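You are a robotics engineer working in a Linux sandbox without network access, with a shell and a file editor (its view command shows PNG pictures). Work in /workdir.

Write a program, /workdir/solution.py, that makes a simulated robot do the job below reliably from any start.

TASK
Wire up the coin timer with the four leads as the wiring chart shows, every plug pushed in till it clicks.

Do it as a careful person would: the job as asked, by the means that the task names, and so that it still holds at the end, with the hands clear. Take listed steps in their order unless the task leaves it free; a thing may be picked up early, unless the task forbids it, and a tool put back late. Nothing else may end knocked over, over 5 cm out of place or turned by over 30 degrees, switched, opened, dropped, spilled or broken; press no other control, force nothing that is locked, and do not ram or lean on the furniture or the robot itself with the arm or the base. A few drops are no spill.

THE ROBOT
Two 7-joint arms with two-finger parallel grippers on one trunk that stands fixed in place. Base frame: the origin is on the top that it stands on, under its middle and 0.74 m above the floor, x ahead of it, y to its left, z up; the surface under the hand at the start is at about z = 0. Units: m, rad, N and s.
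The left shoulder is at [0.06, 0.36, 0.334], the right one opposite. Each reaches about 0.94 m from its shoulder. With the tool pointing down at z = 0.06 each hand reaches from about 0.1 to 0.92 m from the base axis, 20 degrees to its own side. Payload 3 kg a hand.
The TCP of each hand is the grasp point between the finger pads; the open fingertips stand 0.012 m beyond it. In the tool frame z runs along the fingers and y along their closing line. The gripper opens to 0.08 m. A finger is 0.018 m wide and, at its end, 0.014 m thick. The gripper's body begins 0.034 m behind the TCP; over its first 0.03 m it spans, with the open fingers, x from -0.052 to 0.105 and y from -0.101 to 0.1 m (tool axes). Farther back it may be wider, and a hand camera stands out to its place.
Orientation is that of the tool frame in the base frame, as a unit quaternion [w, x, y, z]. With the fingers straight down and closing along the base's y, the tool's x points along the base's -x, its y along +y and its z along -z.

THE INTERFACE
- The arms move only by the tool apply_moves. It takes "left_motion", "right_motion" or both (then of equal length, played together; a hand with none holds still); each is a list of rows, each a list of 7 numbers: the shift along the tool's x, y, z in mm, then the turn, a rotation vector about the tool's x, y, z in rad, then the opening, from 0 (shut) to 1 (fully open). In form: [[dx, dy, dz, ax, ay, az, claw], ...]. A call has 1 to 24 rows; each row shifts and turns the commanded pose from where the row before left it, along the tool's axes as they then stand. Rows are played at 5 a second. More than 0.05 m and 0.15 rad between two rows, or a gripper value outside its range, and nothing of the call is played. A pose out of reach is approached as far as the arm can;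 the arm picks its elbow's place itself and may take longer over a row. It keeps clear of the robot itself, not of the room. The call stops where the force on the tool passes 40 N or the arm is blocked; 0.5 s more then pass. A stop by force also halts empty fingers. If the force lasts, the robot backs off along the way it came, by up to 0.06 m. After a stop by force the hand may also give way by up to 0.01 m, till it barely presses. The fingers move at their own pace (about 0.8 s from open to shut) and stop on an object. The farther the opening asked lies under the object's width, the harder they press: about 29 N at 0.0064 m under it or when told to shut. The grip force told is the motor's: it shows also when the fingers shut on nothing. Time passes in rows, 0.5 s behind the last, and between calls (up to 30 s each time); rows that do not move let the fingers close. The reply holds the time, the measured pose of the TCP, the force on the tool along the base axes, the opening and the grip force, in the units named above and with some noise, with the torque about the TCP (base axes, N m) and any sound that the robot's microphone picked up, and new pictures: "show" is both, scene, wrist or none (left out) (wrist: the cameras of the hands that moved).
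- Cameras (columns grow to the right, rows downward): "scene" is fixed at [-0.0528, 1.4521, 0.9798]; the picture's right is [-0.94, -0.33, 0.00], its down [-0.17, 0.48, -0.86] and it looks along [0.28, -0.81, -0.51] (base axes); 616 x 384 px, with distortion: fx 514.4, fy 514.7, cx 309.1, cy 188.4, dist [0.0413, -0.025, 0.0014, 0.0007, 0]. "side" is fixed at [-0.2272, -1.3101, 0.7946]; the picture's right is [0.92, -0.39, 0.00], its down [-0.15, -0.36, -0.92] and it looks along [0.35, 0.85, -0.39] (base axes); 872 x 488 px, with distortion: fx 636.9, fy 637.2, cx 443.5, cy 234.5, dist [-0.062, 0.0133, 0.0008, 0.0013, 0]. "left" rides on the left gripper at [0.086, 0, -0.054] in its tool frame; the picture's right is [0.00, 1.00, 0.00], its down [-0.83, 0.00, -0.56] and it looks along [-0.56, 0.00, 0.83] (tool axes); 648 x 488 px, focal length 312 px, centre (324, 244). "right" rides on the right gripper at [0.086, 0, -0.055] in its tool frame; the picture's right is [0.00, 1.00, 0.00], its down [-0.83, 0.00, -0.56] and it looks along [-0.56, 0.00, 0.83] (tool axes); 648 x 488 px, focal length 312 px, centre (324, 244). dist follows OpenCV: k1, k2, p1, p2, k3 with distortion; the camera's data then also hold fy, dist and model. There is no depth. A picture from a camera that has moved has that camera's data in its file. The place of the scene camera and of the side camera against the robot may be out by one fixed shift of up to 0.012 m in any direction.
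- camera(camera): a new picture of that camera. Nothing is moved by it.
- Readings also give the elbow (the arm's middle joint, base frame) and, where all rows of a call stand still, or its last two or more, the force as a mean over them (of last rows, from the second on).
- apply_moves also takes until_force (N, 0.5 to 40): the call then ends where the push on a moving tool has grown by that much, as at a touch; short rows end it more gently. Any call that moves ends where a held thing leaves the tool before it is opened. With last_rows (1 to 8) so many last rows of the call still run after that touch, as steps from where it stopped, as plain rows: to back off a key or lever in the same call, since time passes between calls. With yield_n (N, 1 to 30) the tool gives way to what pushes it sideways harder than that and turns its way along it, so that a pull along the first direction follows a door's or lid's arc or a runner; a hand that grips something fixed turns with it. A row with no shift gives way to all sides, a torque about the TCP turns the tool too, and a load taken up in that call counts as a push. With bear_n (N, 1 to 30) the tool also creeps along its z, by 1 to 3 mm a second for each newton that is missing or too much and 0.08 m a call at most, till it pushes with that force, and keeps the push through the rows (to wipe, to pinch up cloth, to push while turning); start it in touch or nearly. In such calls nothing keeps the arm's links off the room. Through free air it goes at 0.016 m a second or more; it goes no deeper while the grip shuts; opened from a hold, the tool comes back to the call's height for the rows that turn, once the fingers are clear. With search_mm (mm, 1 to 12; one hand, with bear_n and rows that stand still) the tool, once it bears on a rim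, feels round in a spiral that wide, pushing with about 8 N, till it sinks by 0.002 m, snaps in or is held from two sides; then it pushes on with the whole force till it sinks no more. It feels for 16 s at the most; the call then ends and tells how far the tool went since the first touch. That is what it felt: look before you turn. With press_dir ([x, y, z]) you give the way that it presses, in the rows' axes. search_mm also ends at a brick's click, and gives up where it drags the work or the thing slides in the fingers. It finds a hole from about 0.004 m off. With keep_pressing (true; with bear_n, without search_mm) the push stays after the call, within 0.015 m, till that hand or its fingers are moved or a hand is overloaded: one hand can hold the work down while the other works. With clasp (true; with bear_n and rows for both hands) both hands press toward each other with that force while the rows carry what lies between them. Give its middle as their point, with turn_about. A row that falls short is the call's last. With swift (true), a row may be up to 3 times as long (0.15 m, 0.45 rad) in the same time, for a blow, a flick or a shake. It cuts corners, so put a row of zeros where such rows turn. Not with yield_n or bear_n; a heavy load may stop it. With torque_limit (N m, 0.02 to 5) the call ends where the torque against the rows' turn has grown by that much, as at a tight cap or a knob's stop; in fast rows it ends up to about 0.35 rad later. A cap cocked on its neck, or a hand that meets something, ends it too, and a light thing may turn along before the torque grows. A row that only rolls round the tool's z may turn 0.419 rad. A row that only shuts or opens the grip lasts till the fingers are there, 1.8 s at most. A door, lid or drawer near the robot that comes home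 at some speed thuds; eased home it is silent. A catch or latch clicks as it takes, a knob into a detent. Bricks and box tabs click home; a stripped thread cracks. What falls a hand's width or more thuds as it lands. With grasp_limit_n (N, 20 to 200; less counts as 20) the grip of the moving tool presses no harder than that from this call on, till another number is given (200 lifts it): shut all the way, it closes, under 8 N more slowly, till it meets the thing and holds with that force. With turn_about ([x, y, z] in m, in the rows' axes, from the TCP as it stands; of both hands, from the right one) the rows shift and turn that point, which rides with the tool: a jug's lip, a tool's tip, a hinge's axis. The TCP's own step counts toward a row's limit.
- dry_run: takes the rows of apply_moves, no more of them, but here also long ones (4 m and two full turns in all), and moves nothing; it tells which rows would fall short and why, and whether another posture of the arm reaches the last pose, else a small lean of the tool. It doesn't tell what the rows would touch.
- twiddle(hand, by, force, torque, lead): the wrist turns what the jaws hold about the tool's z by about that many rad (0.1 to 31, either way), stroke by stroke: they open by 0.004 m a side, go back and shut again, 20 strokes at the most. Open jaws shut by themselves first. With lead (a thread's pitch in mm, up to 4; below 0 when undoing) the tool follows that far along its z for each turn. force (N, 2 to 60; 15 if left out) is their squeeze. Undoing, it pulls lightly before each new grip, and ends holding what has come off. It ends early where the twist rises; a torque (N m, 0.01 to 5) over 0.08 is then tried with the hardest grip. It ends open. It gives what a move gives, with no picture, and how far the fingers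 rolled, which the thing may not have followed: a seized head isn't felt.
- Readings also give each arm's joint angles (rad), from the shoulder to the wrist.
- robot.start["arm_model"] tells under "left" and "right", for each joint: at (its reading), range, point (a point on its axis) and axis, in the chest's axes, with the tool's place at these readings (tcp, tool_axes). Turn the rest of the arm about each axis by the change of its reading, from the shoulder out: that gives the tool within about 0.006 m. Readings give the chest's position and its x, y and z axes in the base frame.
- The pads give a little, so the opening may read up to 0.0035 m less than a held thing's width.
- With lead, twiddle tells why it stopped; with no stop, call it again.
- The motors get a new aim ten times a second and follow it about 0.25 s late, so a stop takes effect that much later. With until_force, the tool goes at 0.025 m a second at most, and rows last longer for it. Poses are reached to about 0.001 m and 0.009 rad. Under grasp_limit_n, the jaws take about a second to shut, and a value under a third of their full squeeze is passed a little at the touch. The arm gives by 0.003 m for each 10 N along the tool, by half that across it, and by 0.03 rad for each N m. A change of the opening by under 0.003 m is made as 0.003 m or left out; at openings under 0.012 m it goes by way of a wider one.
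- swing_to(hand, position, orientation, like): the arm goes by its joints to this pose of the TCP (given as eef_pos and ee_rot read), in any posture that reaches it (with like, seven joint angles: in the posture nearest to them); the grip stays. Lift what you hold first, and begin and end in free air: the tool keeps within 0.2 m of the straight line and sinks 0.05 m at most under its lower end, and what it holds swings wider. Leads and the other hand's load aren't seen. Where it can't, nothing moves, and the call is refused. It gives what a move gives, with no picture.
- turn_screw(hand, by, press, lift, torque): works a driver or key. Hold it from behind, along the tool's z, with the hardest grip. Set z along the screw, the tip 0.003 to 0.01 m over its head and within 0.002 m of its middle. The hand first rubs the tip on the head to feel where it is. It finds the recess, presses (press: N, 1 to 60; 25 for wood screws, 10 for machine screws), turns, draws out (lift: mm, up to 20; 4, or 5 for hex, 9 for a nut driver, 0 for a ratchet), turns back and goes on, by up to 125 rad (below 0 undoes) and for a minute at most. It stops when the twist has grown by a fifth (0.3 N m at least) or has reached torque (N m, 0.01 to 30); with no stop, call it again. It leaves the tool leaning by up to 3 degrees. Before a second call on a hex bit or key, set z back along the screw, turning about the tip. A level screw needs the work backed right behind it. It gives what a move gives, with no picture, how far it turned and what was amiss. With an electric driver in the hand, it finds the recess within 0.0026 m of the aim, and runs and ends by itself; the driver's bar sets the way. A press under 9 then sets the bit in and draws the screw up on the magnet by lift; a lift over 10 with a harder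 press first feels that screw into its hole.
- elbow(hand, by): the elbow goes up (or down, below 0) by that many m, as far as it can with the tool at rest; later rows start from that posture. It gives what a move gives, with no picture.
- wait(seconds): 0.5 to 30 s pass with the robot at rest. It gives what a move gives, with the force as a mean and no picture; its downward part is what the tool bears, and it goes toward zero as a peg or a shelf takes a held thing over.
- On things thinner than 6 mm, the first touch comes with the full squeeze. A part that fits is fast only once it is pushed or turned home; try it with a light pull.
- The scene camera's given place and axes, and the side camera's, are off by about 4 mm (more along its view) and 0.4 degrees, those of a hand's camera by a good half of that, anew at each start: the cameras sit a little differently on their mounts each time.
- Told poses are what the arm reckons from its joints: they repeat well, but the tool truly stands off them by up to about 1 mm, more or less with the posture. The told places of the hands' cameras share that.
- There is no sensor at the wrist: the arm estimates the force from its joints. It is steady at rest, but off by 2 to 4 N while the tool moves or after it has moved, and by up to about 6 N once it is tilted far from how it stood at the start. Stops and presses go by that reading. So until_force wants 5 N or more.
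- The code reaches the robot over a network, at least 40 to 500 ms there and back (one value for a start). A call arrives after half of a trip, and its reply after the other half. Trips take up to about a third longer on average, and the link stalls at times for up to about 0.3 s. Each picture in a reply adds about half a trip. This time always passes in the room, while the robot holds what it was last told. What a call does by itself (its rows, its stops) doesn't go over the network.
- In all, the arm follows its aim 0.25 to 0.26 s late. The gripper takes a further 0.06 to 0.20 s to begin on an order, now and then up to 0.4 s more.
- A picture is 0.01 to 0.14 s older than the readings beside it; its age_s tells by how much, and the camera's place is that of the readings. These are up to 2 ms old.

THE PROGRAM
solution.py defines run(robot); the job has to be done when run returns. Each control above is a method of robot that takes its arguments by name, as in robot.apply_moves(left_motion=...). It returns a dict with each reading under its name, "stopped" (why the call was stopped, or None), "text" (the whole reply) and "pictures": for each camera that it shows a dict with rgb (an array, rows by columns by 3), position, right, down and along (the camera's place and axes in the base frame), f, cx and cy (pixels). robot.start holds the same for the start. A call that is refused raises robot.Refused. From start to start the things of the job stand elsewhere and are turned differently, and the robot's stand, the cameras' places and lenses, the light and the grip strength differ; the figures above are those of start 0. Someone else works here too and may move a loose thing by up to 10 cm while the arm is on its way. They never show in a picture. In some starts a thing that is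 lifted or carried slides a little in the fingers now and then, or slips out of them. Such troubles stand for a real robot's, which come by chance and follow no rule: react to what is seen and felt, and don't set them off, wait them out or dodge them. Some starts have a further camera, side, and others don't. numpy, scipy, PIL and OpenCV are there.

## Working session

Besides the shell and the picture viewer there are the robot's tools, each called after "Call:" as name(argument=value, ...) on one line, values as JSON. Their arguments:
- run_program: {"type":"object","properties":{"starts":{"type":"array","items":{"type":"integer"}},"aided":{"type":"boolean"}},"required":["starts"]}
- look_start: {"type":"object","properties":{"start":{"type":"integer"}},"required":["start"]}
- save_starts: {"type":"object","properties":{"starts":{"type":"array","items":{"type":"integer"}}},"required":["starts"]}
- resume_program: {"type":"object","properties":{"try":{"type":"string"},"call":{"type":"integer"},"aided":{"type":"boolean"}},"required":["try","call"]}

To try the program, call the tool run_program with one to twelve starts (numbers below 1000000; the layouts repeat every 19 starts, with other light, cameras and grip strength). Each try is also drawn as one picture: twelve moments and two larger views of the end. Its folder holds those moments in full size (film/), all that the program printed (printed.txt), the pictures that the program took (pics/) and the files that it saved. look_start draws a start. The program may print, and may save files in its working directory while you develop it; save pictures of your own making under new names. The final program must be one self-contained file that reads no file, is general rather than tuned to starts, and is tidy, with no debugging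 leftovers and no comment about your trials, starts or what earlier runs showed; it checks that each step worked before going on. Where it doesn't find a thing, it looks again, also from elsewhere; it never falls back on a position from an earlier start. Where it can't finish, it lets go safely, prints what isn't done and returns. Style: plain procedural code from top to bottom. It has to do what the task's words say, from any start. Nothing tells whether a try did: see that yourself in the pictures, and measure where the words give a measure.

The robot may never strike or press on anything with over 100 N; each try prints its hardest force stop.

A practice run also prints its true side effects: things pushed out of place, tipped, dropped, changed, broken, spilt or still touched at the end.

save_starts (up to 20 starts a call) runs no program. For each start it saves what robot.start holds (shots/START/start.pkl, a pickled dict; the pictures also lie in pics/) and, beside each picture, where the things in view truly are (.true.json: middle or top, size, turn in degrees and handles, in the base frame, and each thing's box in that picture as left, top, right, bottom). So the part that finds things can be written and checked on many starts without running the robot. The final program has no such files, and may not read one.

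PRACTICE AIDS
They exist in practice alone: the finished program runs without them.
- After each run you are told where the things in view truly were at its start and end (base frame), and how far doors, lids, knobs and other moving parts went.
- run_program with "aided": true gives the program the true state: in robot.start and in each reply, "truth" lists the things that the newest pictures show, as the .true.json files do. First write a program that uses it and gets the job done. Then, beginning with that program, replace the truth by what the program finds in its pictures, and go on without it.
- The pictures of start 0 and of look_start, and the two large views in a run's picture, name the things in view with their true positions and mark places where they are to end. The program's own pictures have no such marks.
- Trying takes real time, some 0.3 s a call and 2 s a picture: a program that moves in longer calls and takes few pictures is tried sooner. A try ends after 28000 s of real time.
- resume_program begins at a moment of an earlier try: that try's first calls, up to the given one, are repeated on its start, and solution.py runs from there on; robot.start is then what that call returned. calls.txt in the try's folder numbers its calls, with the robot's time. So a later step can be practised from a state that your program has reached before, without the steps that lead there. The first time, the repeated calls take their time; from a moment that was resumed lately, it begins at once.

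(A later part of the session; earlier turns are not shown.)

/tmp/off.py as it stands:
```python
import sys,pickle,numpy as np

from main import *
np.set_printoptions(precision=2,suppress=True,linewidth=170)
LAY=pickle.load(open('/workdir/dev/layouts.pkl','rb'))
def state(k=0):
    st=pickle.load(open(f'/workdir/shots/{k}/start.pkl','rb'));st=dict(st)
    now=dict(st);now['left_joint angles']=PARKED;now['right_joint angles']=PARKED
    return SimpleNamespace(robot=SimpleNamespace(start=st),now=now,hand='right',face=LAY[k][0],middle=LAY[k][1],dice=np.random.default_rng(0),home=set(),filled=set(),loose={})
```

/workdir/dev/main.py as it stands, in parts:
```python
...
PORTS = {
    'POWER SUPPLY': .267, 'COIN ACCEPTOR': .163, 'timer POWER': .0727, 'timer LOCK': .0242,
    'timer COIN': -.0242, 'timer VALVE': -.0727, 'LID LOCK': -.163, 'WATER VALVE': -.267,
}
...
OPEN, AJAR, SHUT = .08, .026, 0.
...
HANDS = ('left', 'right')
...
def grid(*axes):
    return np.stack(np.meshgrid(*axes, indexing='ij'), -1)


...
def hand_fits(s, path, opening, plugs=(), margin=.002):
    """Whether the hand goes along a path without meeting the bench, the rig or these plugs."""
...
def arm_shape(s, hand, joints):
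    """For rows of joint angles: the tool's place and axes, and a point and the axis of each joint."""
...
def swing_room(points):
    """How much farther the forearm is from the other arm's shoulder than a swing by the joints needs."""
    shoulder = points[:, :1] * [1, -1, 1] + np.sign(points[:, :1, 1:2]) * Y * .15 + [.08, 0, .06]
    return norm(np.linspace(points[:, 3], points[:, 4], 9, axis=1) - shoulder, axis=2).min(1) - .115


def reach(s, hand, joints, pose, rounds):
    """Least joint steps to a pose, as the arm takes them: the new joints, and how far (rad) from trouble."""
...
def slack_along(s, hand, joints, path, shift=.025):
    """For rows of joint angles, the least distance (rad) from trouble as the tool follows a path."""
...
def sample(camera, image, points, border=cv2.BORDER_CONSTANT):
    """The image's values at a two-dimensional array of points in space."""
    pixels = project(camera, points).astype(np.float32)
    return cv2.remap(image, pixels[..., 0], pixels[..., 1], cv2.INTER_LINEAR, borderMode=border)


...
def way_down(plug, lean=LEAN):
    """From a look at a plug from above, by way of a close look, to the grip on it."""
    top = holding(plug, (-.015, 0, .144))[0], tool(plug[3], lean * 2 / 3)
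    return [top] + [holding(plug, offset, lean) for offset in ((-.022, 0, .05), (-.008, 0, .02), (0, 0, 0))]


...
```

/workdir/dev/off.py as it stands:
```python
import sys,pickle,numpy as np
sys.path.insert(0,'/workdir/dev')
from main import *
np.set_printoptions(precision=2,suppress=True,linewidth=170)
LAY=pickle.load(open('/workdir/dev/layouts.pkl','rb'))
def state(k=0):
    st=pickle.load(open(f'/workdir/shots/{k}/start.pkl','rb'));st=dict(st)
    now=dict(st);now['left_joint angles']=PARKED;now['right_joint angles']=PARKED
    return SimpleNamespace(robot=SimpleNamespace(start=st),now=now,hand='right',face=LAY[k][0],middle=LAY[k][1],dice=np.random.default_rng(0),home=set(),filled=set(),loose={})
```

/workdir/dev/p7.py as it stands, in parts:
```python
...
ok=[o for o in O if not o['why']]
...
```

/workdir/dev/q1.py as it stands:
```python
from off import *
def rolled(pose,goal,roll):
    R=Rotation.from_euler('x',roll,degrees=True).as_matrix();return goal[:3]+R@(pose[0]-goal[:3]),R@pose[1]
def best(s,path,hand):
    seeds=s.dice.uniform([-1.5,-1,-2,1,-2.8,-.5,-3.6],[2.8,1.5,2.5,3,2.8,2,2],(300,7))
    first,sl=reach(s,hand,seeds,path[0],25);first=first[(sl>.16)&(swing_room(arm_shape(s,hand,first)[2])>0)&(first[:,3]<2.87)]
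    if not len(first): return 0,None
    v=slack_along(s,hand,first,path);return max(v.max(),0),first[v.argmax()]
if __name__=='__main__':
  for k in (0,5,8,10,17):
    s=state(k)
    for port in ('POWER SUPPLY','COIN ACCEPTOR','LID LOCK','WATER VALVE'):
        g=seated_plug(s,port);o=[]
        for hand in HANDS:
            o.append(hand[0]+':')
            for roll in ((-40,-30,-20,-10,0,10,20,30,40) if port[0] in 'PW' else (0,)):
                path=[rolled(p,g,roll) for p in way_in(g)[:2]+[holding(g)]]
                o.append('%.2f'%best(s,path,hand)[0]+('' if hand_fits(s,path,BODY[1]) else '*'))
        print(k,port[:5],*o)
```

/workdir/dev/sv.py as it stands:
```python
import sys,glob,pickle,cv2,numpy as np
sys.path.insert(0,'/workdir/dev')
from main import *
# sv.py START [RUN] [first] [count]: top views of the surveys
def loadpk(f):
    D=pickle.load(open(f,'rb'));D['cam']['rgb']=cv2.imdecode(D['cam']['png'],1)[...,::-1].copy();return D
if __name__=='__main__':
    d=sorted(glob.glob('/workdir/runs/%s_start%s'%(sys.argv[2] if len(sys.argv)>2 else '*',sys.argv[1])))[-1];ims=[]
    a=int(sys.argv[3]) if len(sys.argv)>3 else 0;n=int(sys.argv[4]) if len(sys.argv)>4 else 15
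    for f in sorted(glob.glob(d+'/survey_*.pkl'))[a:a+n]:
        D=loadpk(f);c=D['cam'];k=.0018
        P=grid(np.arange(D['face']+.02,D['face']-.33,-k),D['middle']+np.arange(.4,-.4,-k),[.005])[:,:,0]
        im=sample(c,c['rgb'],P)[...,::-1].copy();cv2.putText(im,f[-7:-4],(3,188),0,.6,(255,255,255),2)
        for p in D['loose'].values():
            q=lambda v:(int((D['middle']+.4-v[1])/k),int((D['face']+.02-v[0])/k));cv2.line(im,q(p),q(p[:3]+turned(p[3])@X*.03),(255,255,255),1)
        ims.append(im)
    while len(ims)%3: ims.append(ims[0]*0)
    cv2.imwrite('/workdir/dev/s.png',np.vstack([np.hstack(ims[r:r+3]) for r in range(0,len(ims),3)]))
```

View /workdir/dev/s.png

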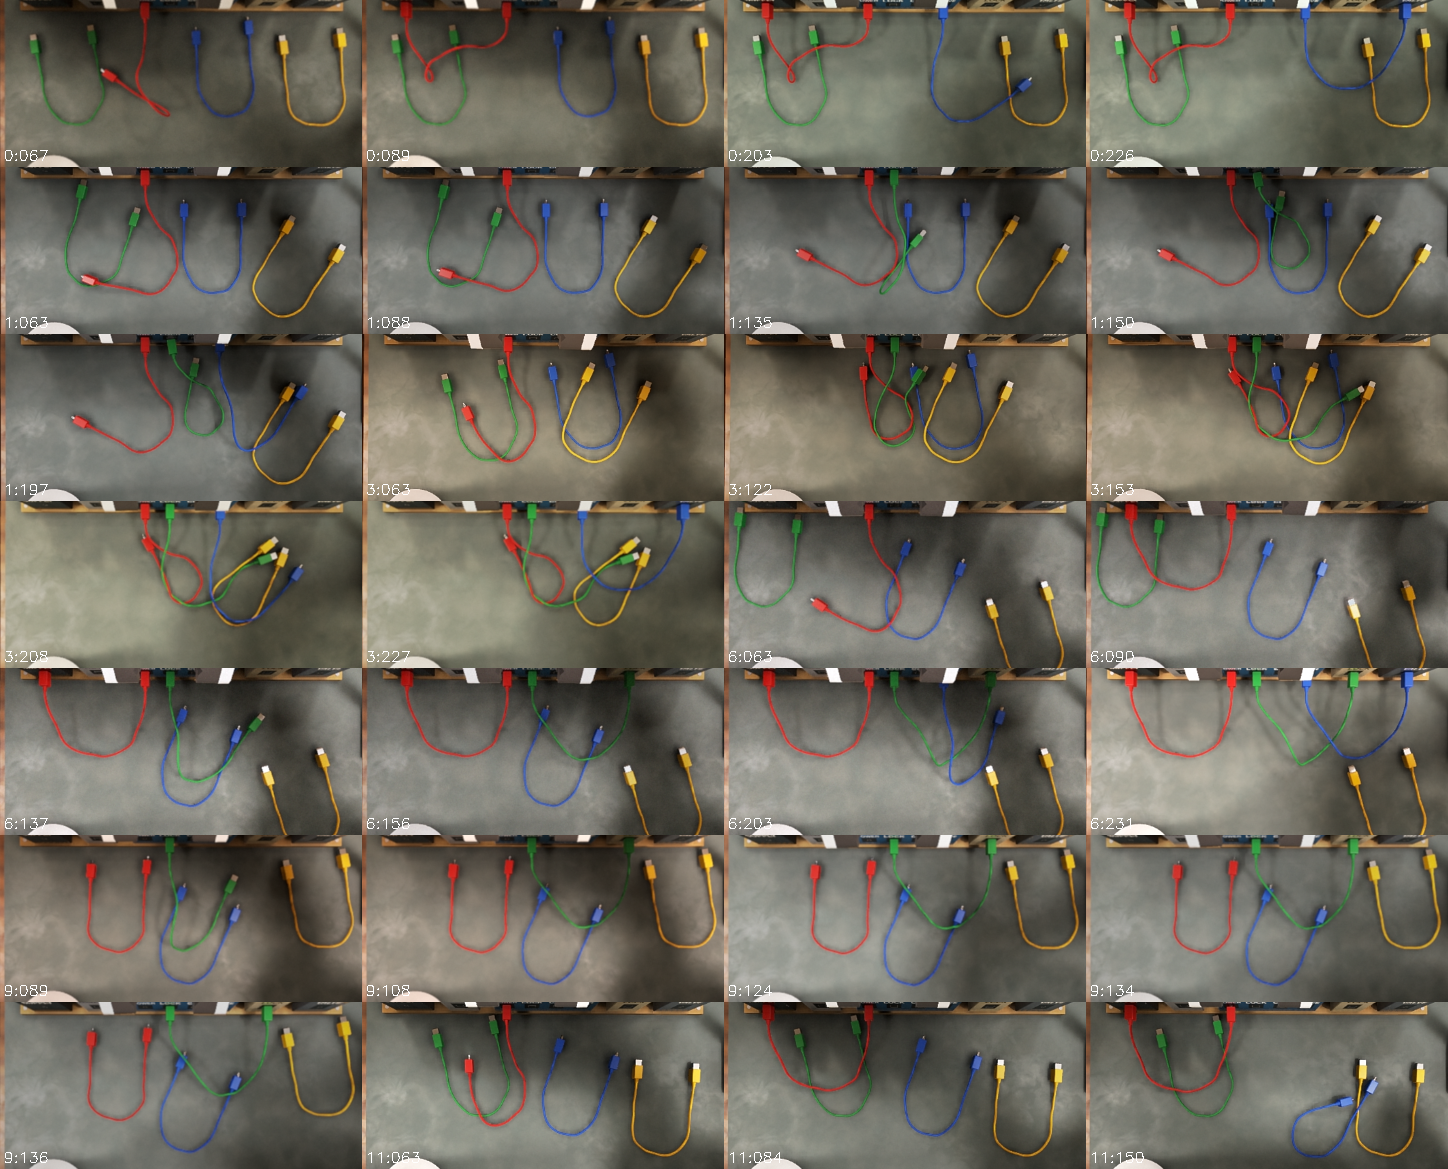

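```bash
cd /workdir/dev; cat > sv2.py <<'E'
import glob,cv2,numpy as np,sys
from sv import *
# sv2.py RUN START[:first[:count]] ...: top views, only those that differ
ims=[]
for a in sys.argv[2:]:
    k,first,count=(list(map(int,a.split(':')))+[0,99][len(a.split(':'))-1:])
    fs=sorted(glob.glob('/workdir/runs/%s_start%d/survey_*.pkl'%(sys.argv[1],k)));last=None;row=[]
    for f in fs[first:first+count]:
        D=loadpk(f);c=D['cam'];kk=.0024
        key=np.array([[*D['loose'][p][:2]] if p in D['loose'] else [0,0] for p in PORTS])
        if last is not None and np.abs(key-last).max()<.006: continue
        last=key
        P=grid(np.arange(D['face']+.02,D['face']-.36,-kk),D['middle']+np.arange(.37,-.37,-kk),[.005])[:,:,0]
        im=sample(c,c['rgb'],P)[...,::-1].copy();cv2.putText(im,'%d:%s'%(k,f[-7:-4]),(3,152),0,.45,(255,255,255),1);row.append(im)
    ims+=row
while len(ims)%5: ims.append(ims[0]*0)
cv2.imwrite('s.png',np.vstack([np.hstack(ims[r:r+5]) for r in range(0,len(ims),5)]))
E
python sv2.py 019 21 22 36
```

```text
(no output)
```

View /workdir/dev/s.png

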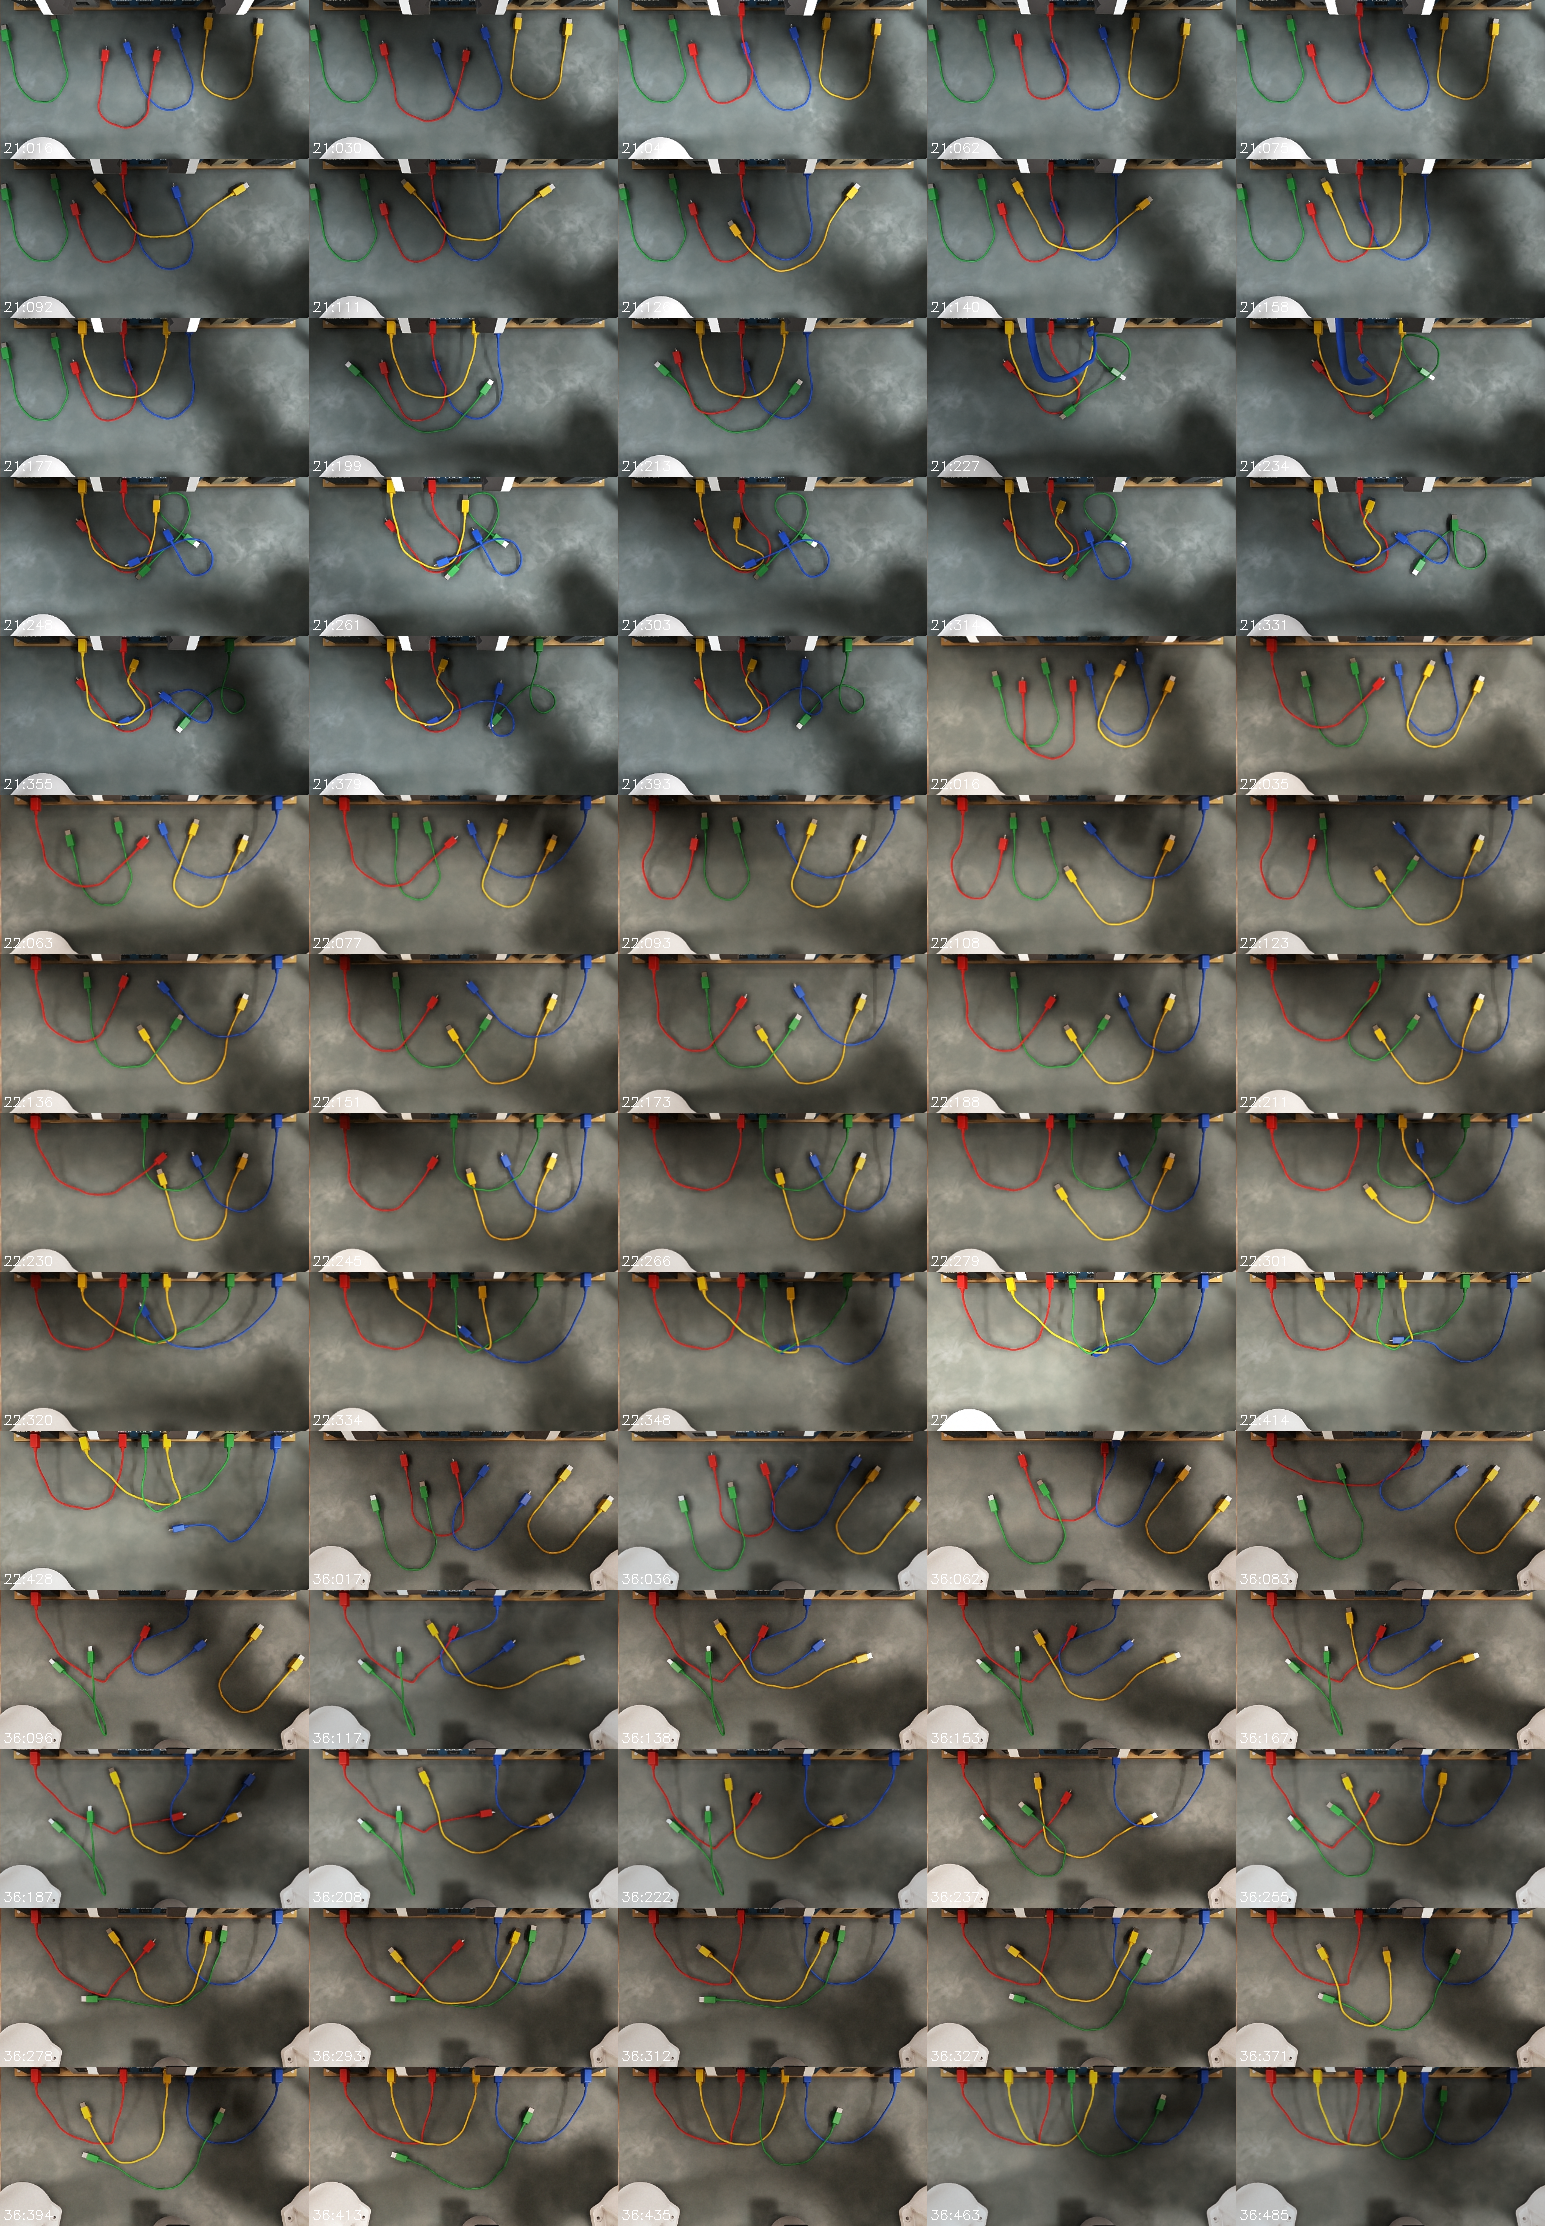

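```bash
cd /workdir/dev; cat > r6.py <<'E'
from q1 import *
s=state(0)
def static(s,poses,hand,n=24):
    out=[]
    for path in poses:
        seeds=s.dice.uniform([-1.5,-1,-2,1,-2.8,-.5,-3.6],[2.8,1.5,2.5,3,2.8,2,2],(n,7))
        j,sl=reach(s,hand,seeds,path[0],25);ok=(sl>.16)&(swing_room(arm_shape(s,hand,j)[2])>0)&(j[:,3]<2.87)
        v=slack_along(s,hand,j[ok],path,.06).max() if ok.any() else 0
        out.append(0 if v<=.1 or not hand_fits(s,path[-1:]*2,AJAR) else v)
    return out
ys=np.arange(.3,-.36,-.05)
print(' '*18,*['%4.0f'%(y*1e3) for y in ys])
for hand in HANDS:
 for lean,h in ((30,0),(10,0),(10,45),(10,-45)):
  for back in (.1,.19,.23,.27):
    print(hand[0],'l%2d h%3d b%.2f '%(lean,h,back),*['%4.0f'%(v*100) if v else '   .' for v in static(s,[way_down(np.array([s.face-back,s.middle+y,.007,h]),lean) for y in ys],hand)],flush=True)
E
OMP_NUM_THREADS=1 python r6.py
```

```text
                    300  250  200  150  100   50    0  -50 -100 -150 -200 -250 -300 -350
l l30 h  0 b0.10     .    .    .    .    .   20    .   26    .   43   42   35    .    .
l l30 h  0 b0.19     .    .    .    .    .    .    .    .    .   24   11   11    .    .
l l30 h  0 b0.23     .    .    .    .    .    .    .    .    .    .    .   11    .    .
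l l30 h  0 b0.27     .    .    .    .    .    .    .    .    .    .    .    .    .    .
l l10 h  0 b0.10     .    .    .    .    .   21   29   33   42   50   50   50    .    .
l l10 h  0 b0.19     .    .    .    .    .    .    .   24   19   45   31   64    .    .
l l10 h  0 b0.23     .    .    .    .    .    .    .    .    .   40   42   16    .    .
l l10 h  0 b0.27     .    .    .    .    .    .    .    .    .    .   26   41    .    .
l l10 h 45 b0.10     .    .    .    .    .   25   30   35   39   47   41   35    .    .
l l10 h 45 b0.19     .    .    .    .    .    .   25   36   24   24   29   27    .    .
l l10 h 45 b0.23     .    .    .    .    .    .   27   30   36   34    .   31    .    .
l l10 h 45 b0.27     .    .    .    .    .    .    .    .    .    .    .    .    .    .
l l10 h-45 b0.10     .    .    .    .    .    .   27   33   37   47   47   47    .    .
l l10 h-45 b0.19     .    .    .    .   10    .    .   18   35   47   57   63    .    .
l l10 h-45 b0.23     .    .    .    .    .   11    .    .   19   41   47   60    .    .
l l10 h-45 b0.27     .    .    .    .    .    .    .    .    .    .    .   57    .    .
r l30 h  0 b0.10     .   18   14   11   17    .   42   43   32   17   18    .    .    .
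r l30 h  0 b0.19     .    .    .    .   24   20   17    .    .    .    .    .    .    .
r l30 h  0 b0.23     .    .    .    .    .    .    .    .    .    .    .    .    .    .
r l30 h  0 b0.27     .    .    .    .    .    .    .    .    .    .    .    .    .    .
r l10 h  0 b0.10    18   51   51   51   35   51   51   49   39   35    .    .    .    .
r l10 h  0 b0.19     .    .    .    .   49   50   51   40   30   22    .    .    .    .
r l10 h  0 b0.23     .    .    .    .   15   58   49    .    .    .    .    .    .    .
r l10 h  0 b0.27     .    .    .    .    .   43   15    .    .    .    .    .    .    .
r l10 h 45 b0.10    47   47   47   47   47   47   47   43   33   31   20    .    .    .
r l10 h 45 b0.19     .    .   38   69   70   60   44   33   11    .    .    .    .    .
r l10 h 45 b0.23     .    .    .   41   68   56   50   30    .    .    .    .    .    .
r l10 h 45 b0.27     .    .    .    .   58   46    .    .    .    .    .    .    .    .
r l10 h-45 b0.10     .    .    .    .   36   24   30   41   47   41   29   20    .    .
r l10 h-45 b0.19     .    .    .    .   25   24   30   30   37   28    .    .    .    .
r l10 h-45 b0.23     .    .    .    .    .   28   29   25    .   25    .    .    .    .
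r l10 h-45 b0.27     .    .    .    .    .   28    .    .    .    .    .    .    .    .
```

```bash
cd /workdir/dev; cat ed.py; cat lb.py; cat p2.py | head -80
```

```text
class Ed:
    def __init__(o,f): o.f=f;o.t=open(f).read()
    def rep(o,a,b):
        assert o.t.count(a)>=1,a
        o.t=o.t.replace(a,b)
    def between(o,a,b,new):
        i=o.t.index(a);j=o.t.index(b,i);o.t=o.t[:i]+new+o.t[j:]
    def save(o): open(o.f,'w').write(o.t)
import sys,glob,re
# lb.py START [RUN] [from call] [to call]: a brief log
d=sorted(glob.glob('/workdir/runs/%s_start%s'%(sys.argv[2] if len(sys.argv)>2 else '*',sys.argv[1])))[-1];print(d)
a,b=(int(sys.argv[3]) if len(sys.argv)>3 else 0),(int(sys.argv[4]) if len(sys.argv)>4 else 9999)
last={};out=[];L=open(d+'/log.txt').read().split('\n');odd=set()
for n,l in enumerate(L):
    m=re.match(r'\s*(\d+) #(\d+) +(.*)',l)
    if not m: continue
    c,x=int(m[2]),m[3]
    if x.startswith('SURVEY'):
        P={k:tuple(map(float,v.split())) for k,v in re.findall(r'(\w\w)\[([^]]*)\]',x)}
        ch=[k+'[%d %d %d]'%v for k,v in P.items() if k not in last or max(abs(v[0]-last[k][0]),abs(v[1]-last[k][1]),abs(v[2]-last[k][2]))>12 or (c>=a and not out)]
        last={k:(v if any(z.startswith(k) for z in ch) else last[k]) for k,v in P.items()}
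        x='\n@%s h%s '%(x.split()[0][7:],x.split()[2])+' '.join(ch+re.findall(r'(?:open|MISSING):\w+',x))
    elif x.startswith('odd'):
        o=[q for q in re.findall(r'\((\w) \[([^]]*)\] z(\d+) (\d+) (\d+)\)',x) if abs(int(q[3])-90)>9 or int(q[2])>10 or int(q[4])<=16]
        n_=[q for q in o if (q[0],int(q[1].split()[1])//15) not in odd];odd={(q[0],int(q[1].split()[1])//15) for q in o}
        if not n_: continue
        x='ODD '+' '.join('%s[%s]z%s t%s'%q[:4] for q in n_)
    elif x.startswith('plan'): x='P'+x.split()[1]+' '+' '.join(x.split('|')[1].split()[:2])
    elif x.startswith('pick'): x=re.sub(r' w 15[.\d]* err.*','',re.sub(r'\[[^]]*\]','',x,count=1) if 'None' not in x else x.split(' (')[0]).replace('sk0 ','')[5:]
    elif x.startswith('push True'): x='OK'
    elif x.startswith('!'):
        if 'FORCE  (' in x: x='!F'+x.split('row ')[1].split()[0]
        elif 'srch' in x: x='!srch'
        else: x=x[:70]
    elif x.startswith(('BODY','CABLE')): x=x[0]+re.sub(r' w [\d.]+','',x[x.index(' '):]).replace(' True','')
    if x.startswith('hangs') or x.endswith('None'):
        x='hangs' if x[0]=='h' else x.split(' [')[0]+' No'
        if x in out[-2:]: continue
    if a<=c<=b: out.append(x)
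print('; '.join(out))
# whole job on a stand-in robot with an ideal cable
from p1 import *
class Fake:
    class Refused(Exception): pass
    def __init__(o,s): o.s=s;o.start=s.robot.start
    def put(o,hand,j):
        n=dict(o.s.now);P,R,_,_=arm_shape(o.s,hand,np.array([j]));n[hand+'_joint angles']=list(j);n[hand+'_eef_pos']=P[0];n[hand+'_ee_rot']=np.roll(Rotation.from_matrix(R[0]).as_quat(),1);n['stopped']=None;return n
    def swing_to(o,hand,position,orientation,like): o.hops+=1;return o.put(hand,like)
    def dry_run(o,**k): return {'text':''}
    hops=0
O=[];LAST=[None]
def pk(s,port,skew,lean,sh): O[-1]+=':'+s.hand[0]+('%+d'%skew if skew else '')+('' if lean in(10,30) else 'l%d'%lean);return None
M.pick_up=pk;M.shift_by_cable=lambda *a:None
c0,s0=M.connect,M.shift
def put(s,i,p,n):
    d=s.dragged[n,layout_now(s)[i^1]]
    if d!=layout_now(s)[i^1]: s.loose[list(LEAD)[i^1]]=s.places[d].copy();O[-1]+='>'
    port=list(LEAD)[i];m=MATE[port]
    if p is None: s.filled.add(port);s.home.add(port);del s.loose[port];p=seated_plug(s,port)
    else: s.loose[port]=p
    q=s.loose.get(m,seated_plug(s,m))
    if m in s.loose: q[3]=sprung(i^1,q,p)
    if port in s.loose: p[3]=sprung(i,p,q)
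    c=LEAD[port];s.cables[c]=np.c_[bow(np.array([p,q] if i%2==0 else [q,p])),np.zeros(36)]
def con(s,port):
    i=list(LEAD).index(port);O.append(SH[i]);r=c0(s,port)
    if r is None: O[-1]+='NO';return None
    put(s,i,None,i);return True
def sh(s,i,place):
    O.append(fm(s,[(i,place)]));r=s0(s,i,place)
    if r is None: O[-1]+='NO';return None
    put(s,i,s.places[place].copy(),place);return True
def cg(s,i,p):
    r=g0(s,i,p)
    if not r: O.append('x'+fm(s,[(i,p)]))
    return r
M.connect,M.shift=con,sh
for k in map(int,sys.argv[1:]):
    s=synth(k);s.robot=Fake(s);O.clear();t=time.time();n=0
    for h in('left','right'): s.now=s.robot.put(h,PARKED)
    while len(s.home)<8 and n<30:
        begin(s,[(np.array([s.face-.09,s.middle+.03,.36]),tool(0,-34))],[s.hand]);n+=1
        if not next_step(s): O.append('STUCK');break
    print(k,'n%d'%n,*O,'hops',s.robot.hops,'%.0fs'%(time.time()-t),flush=True)
```

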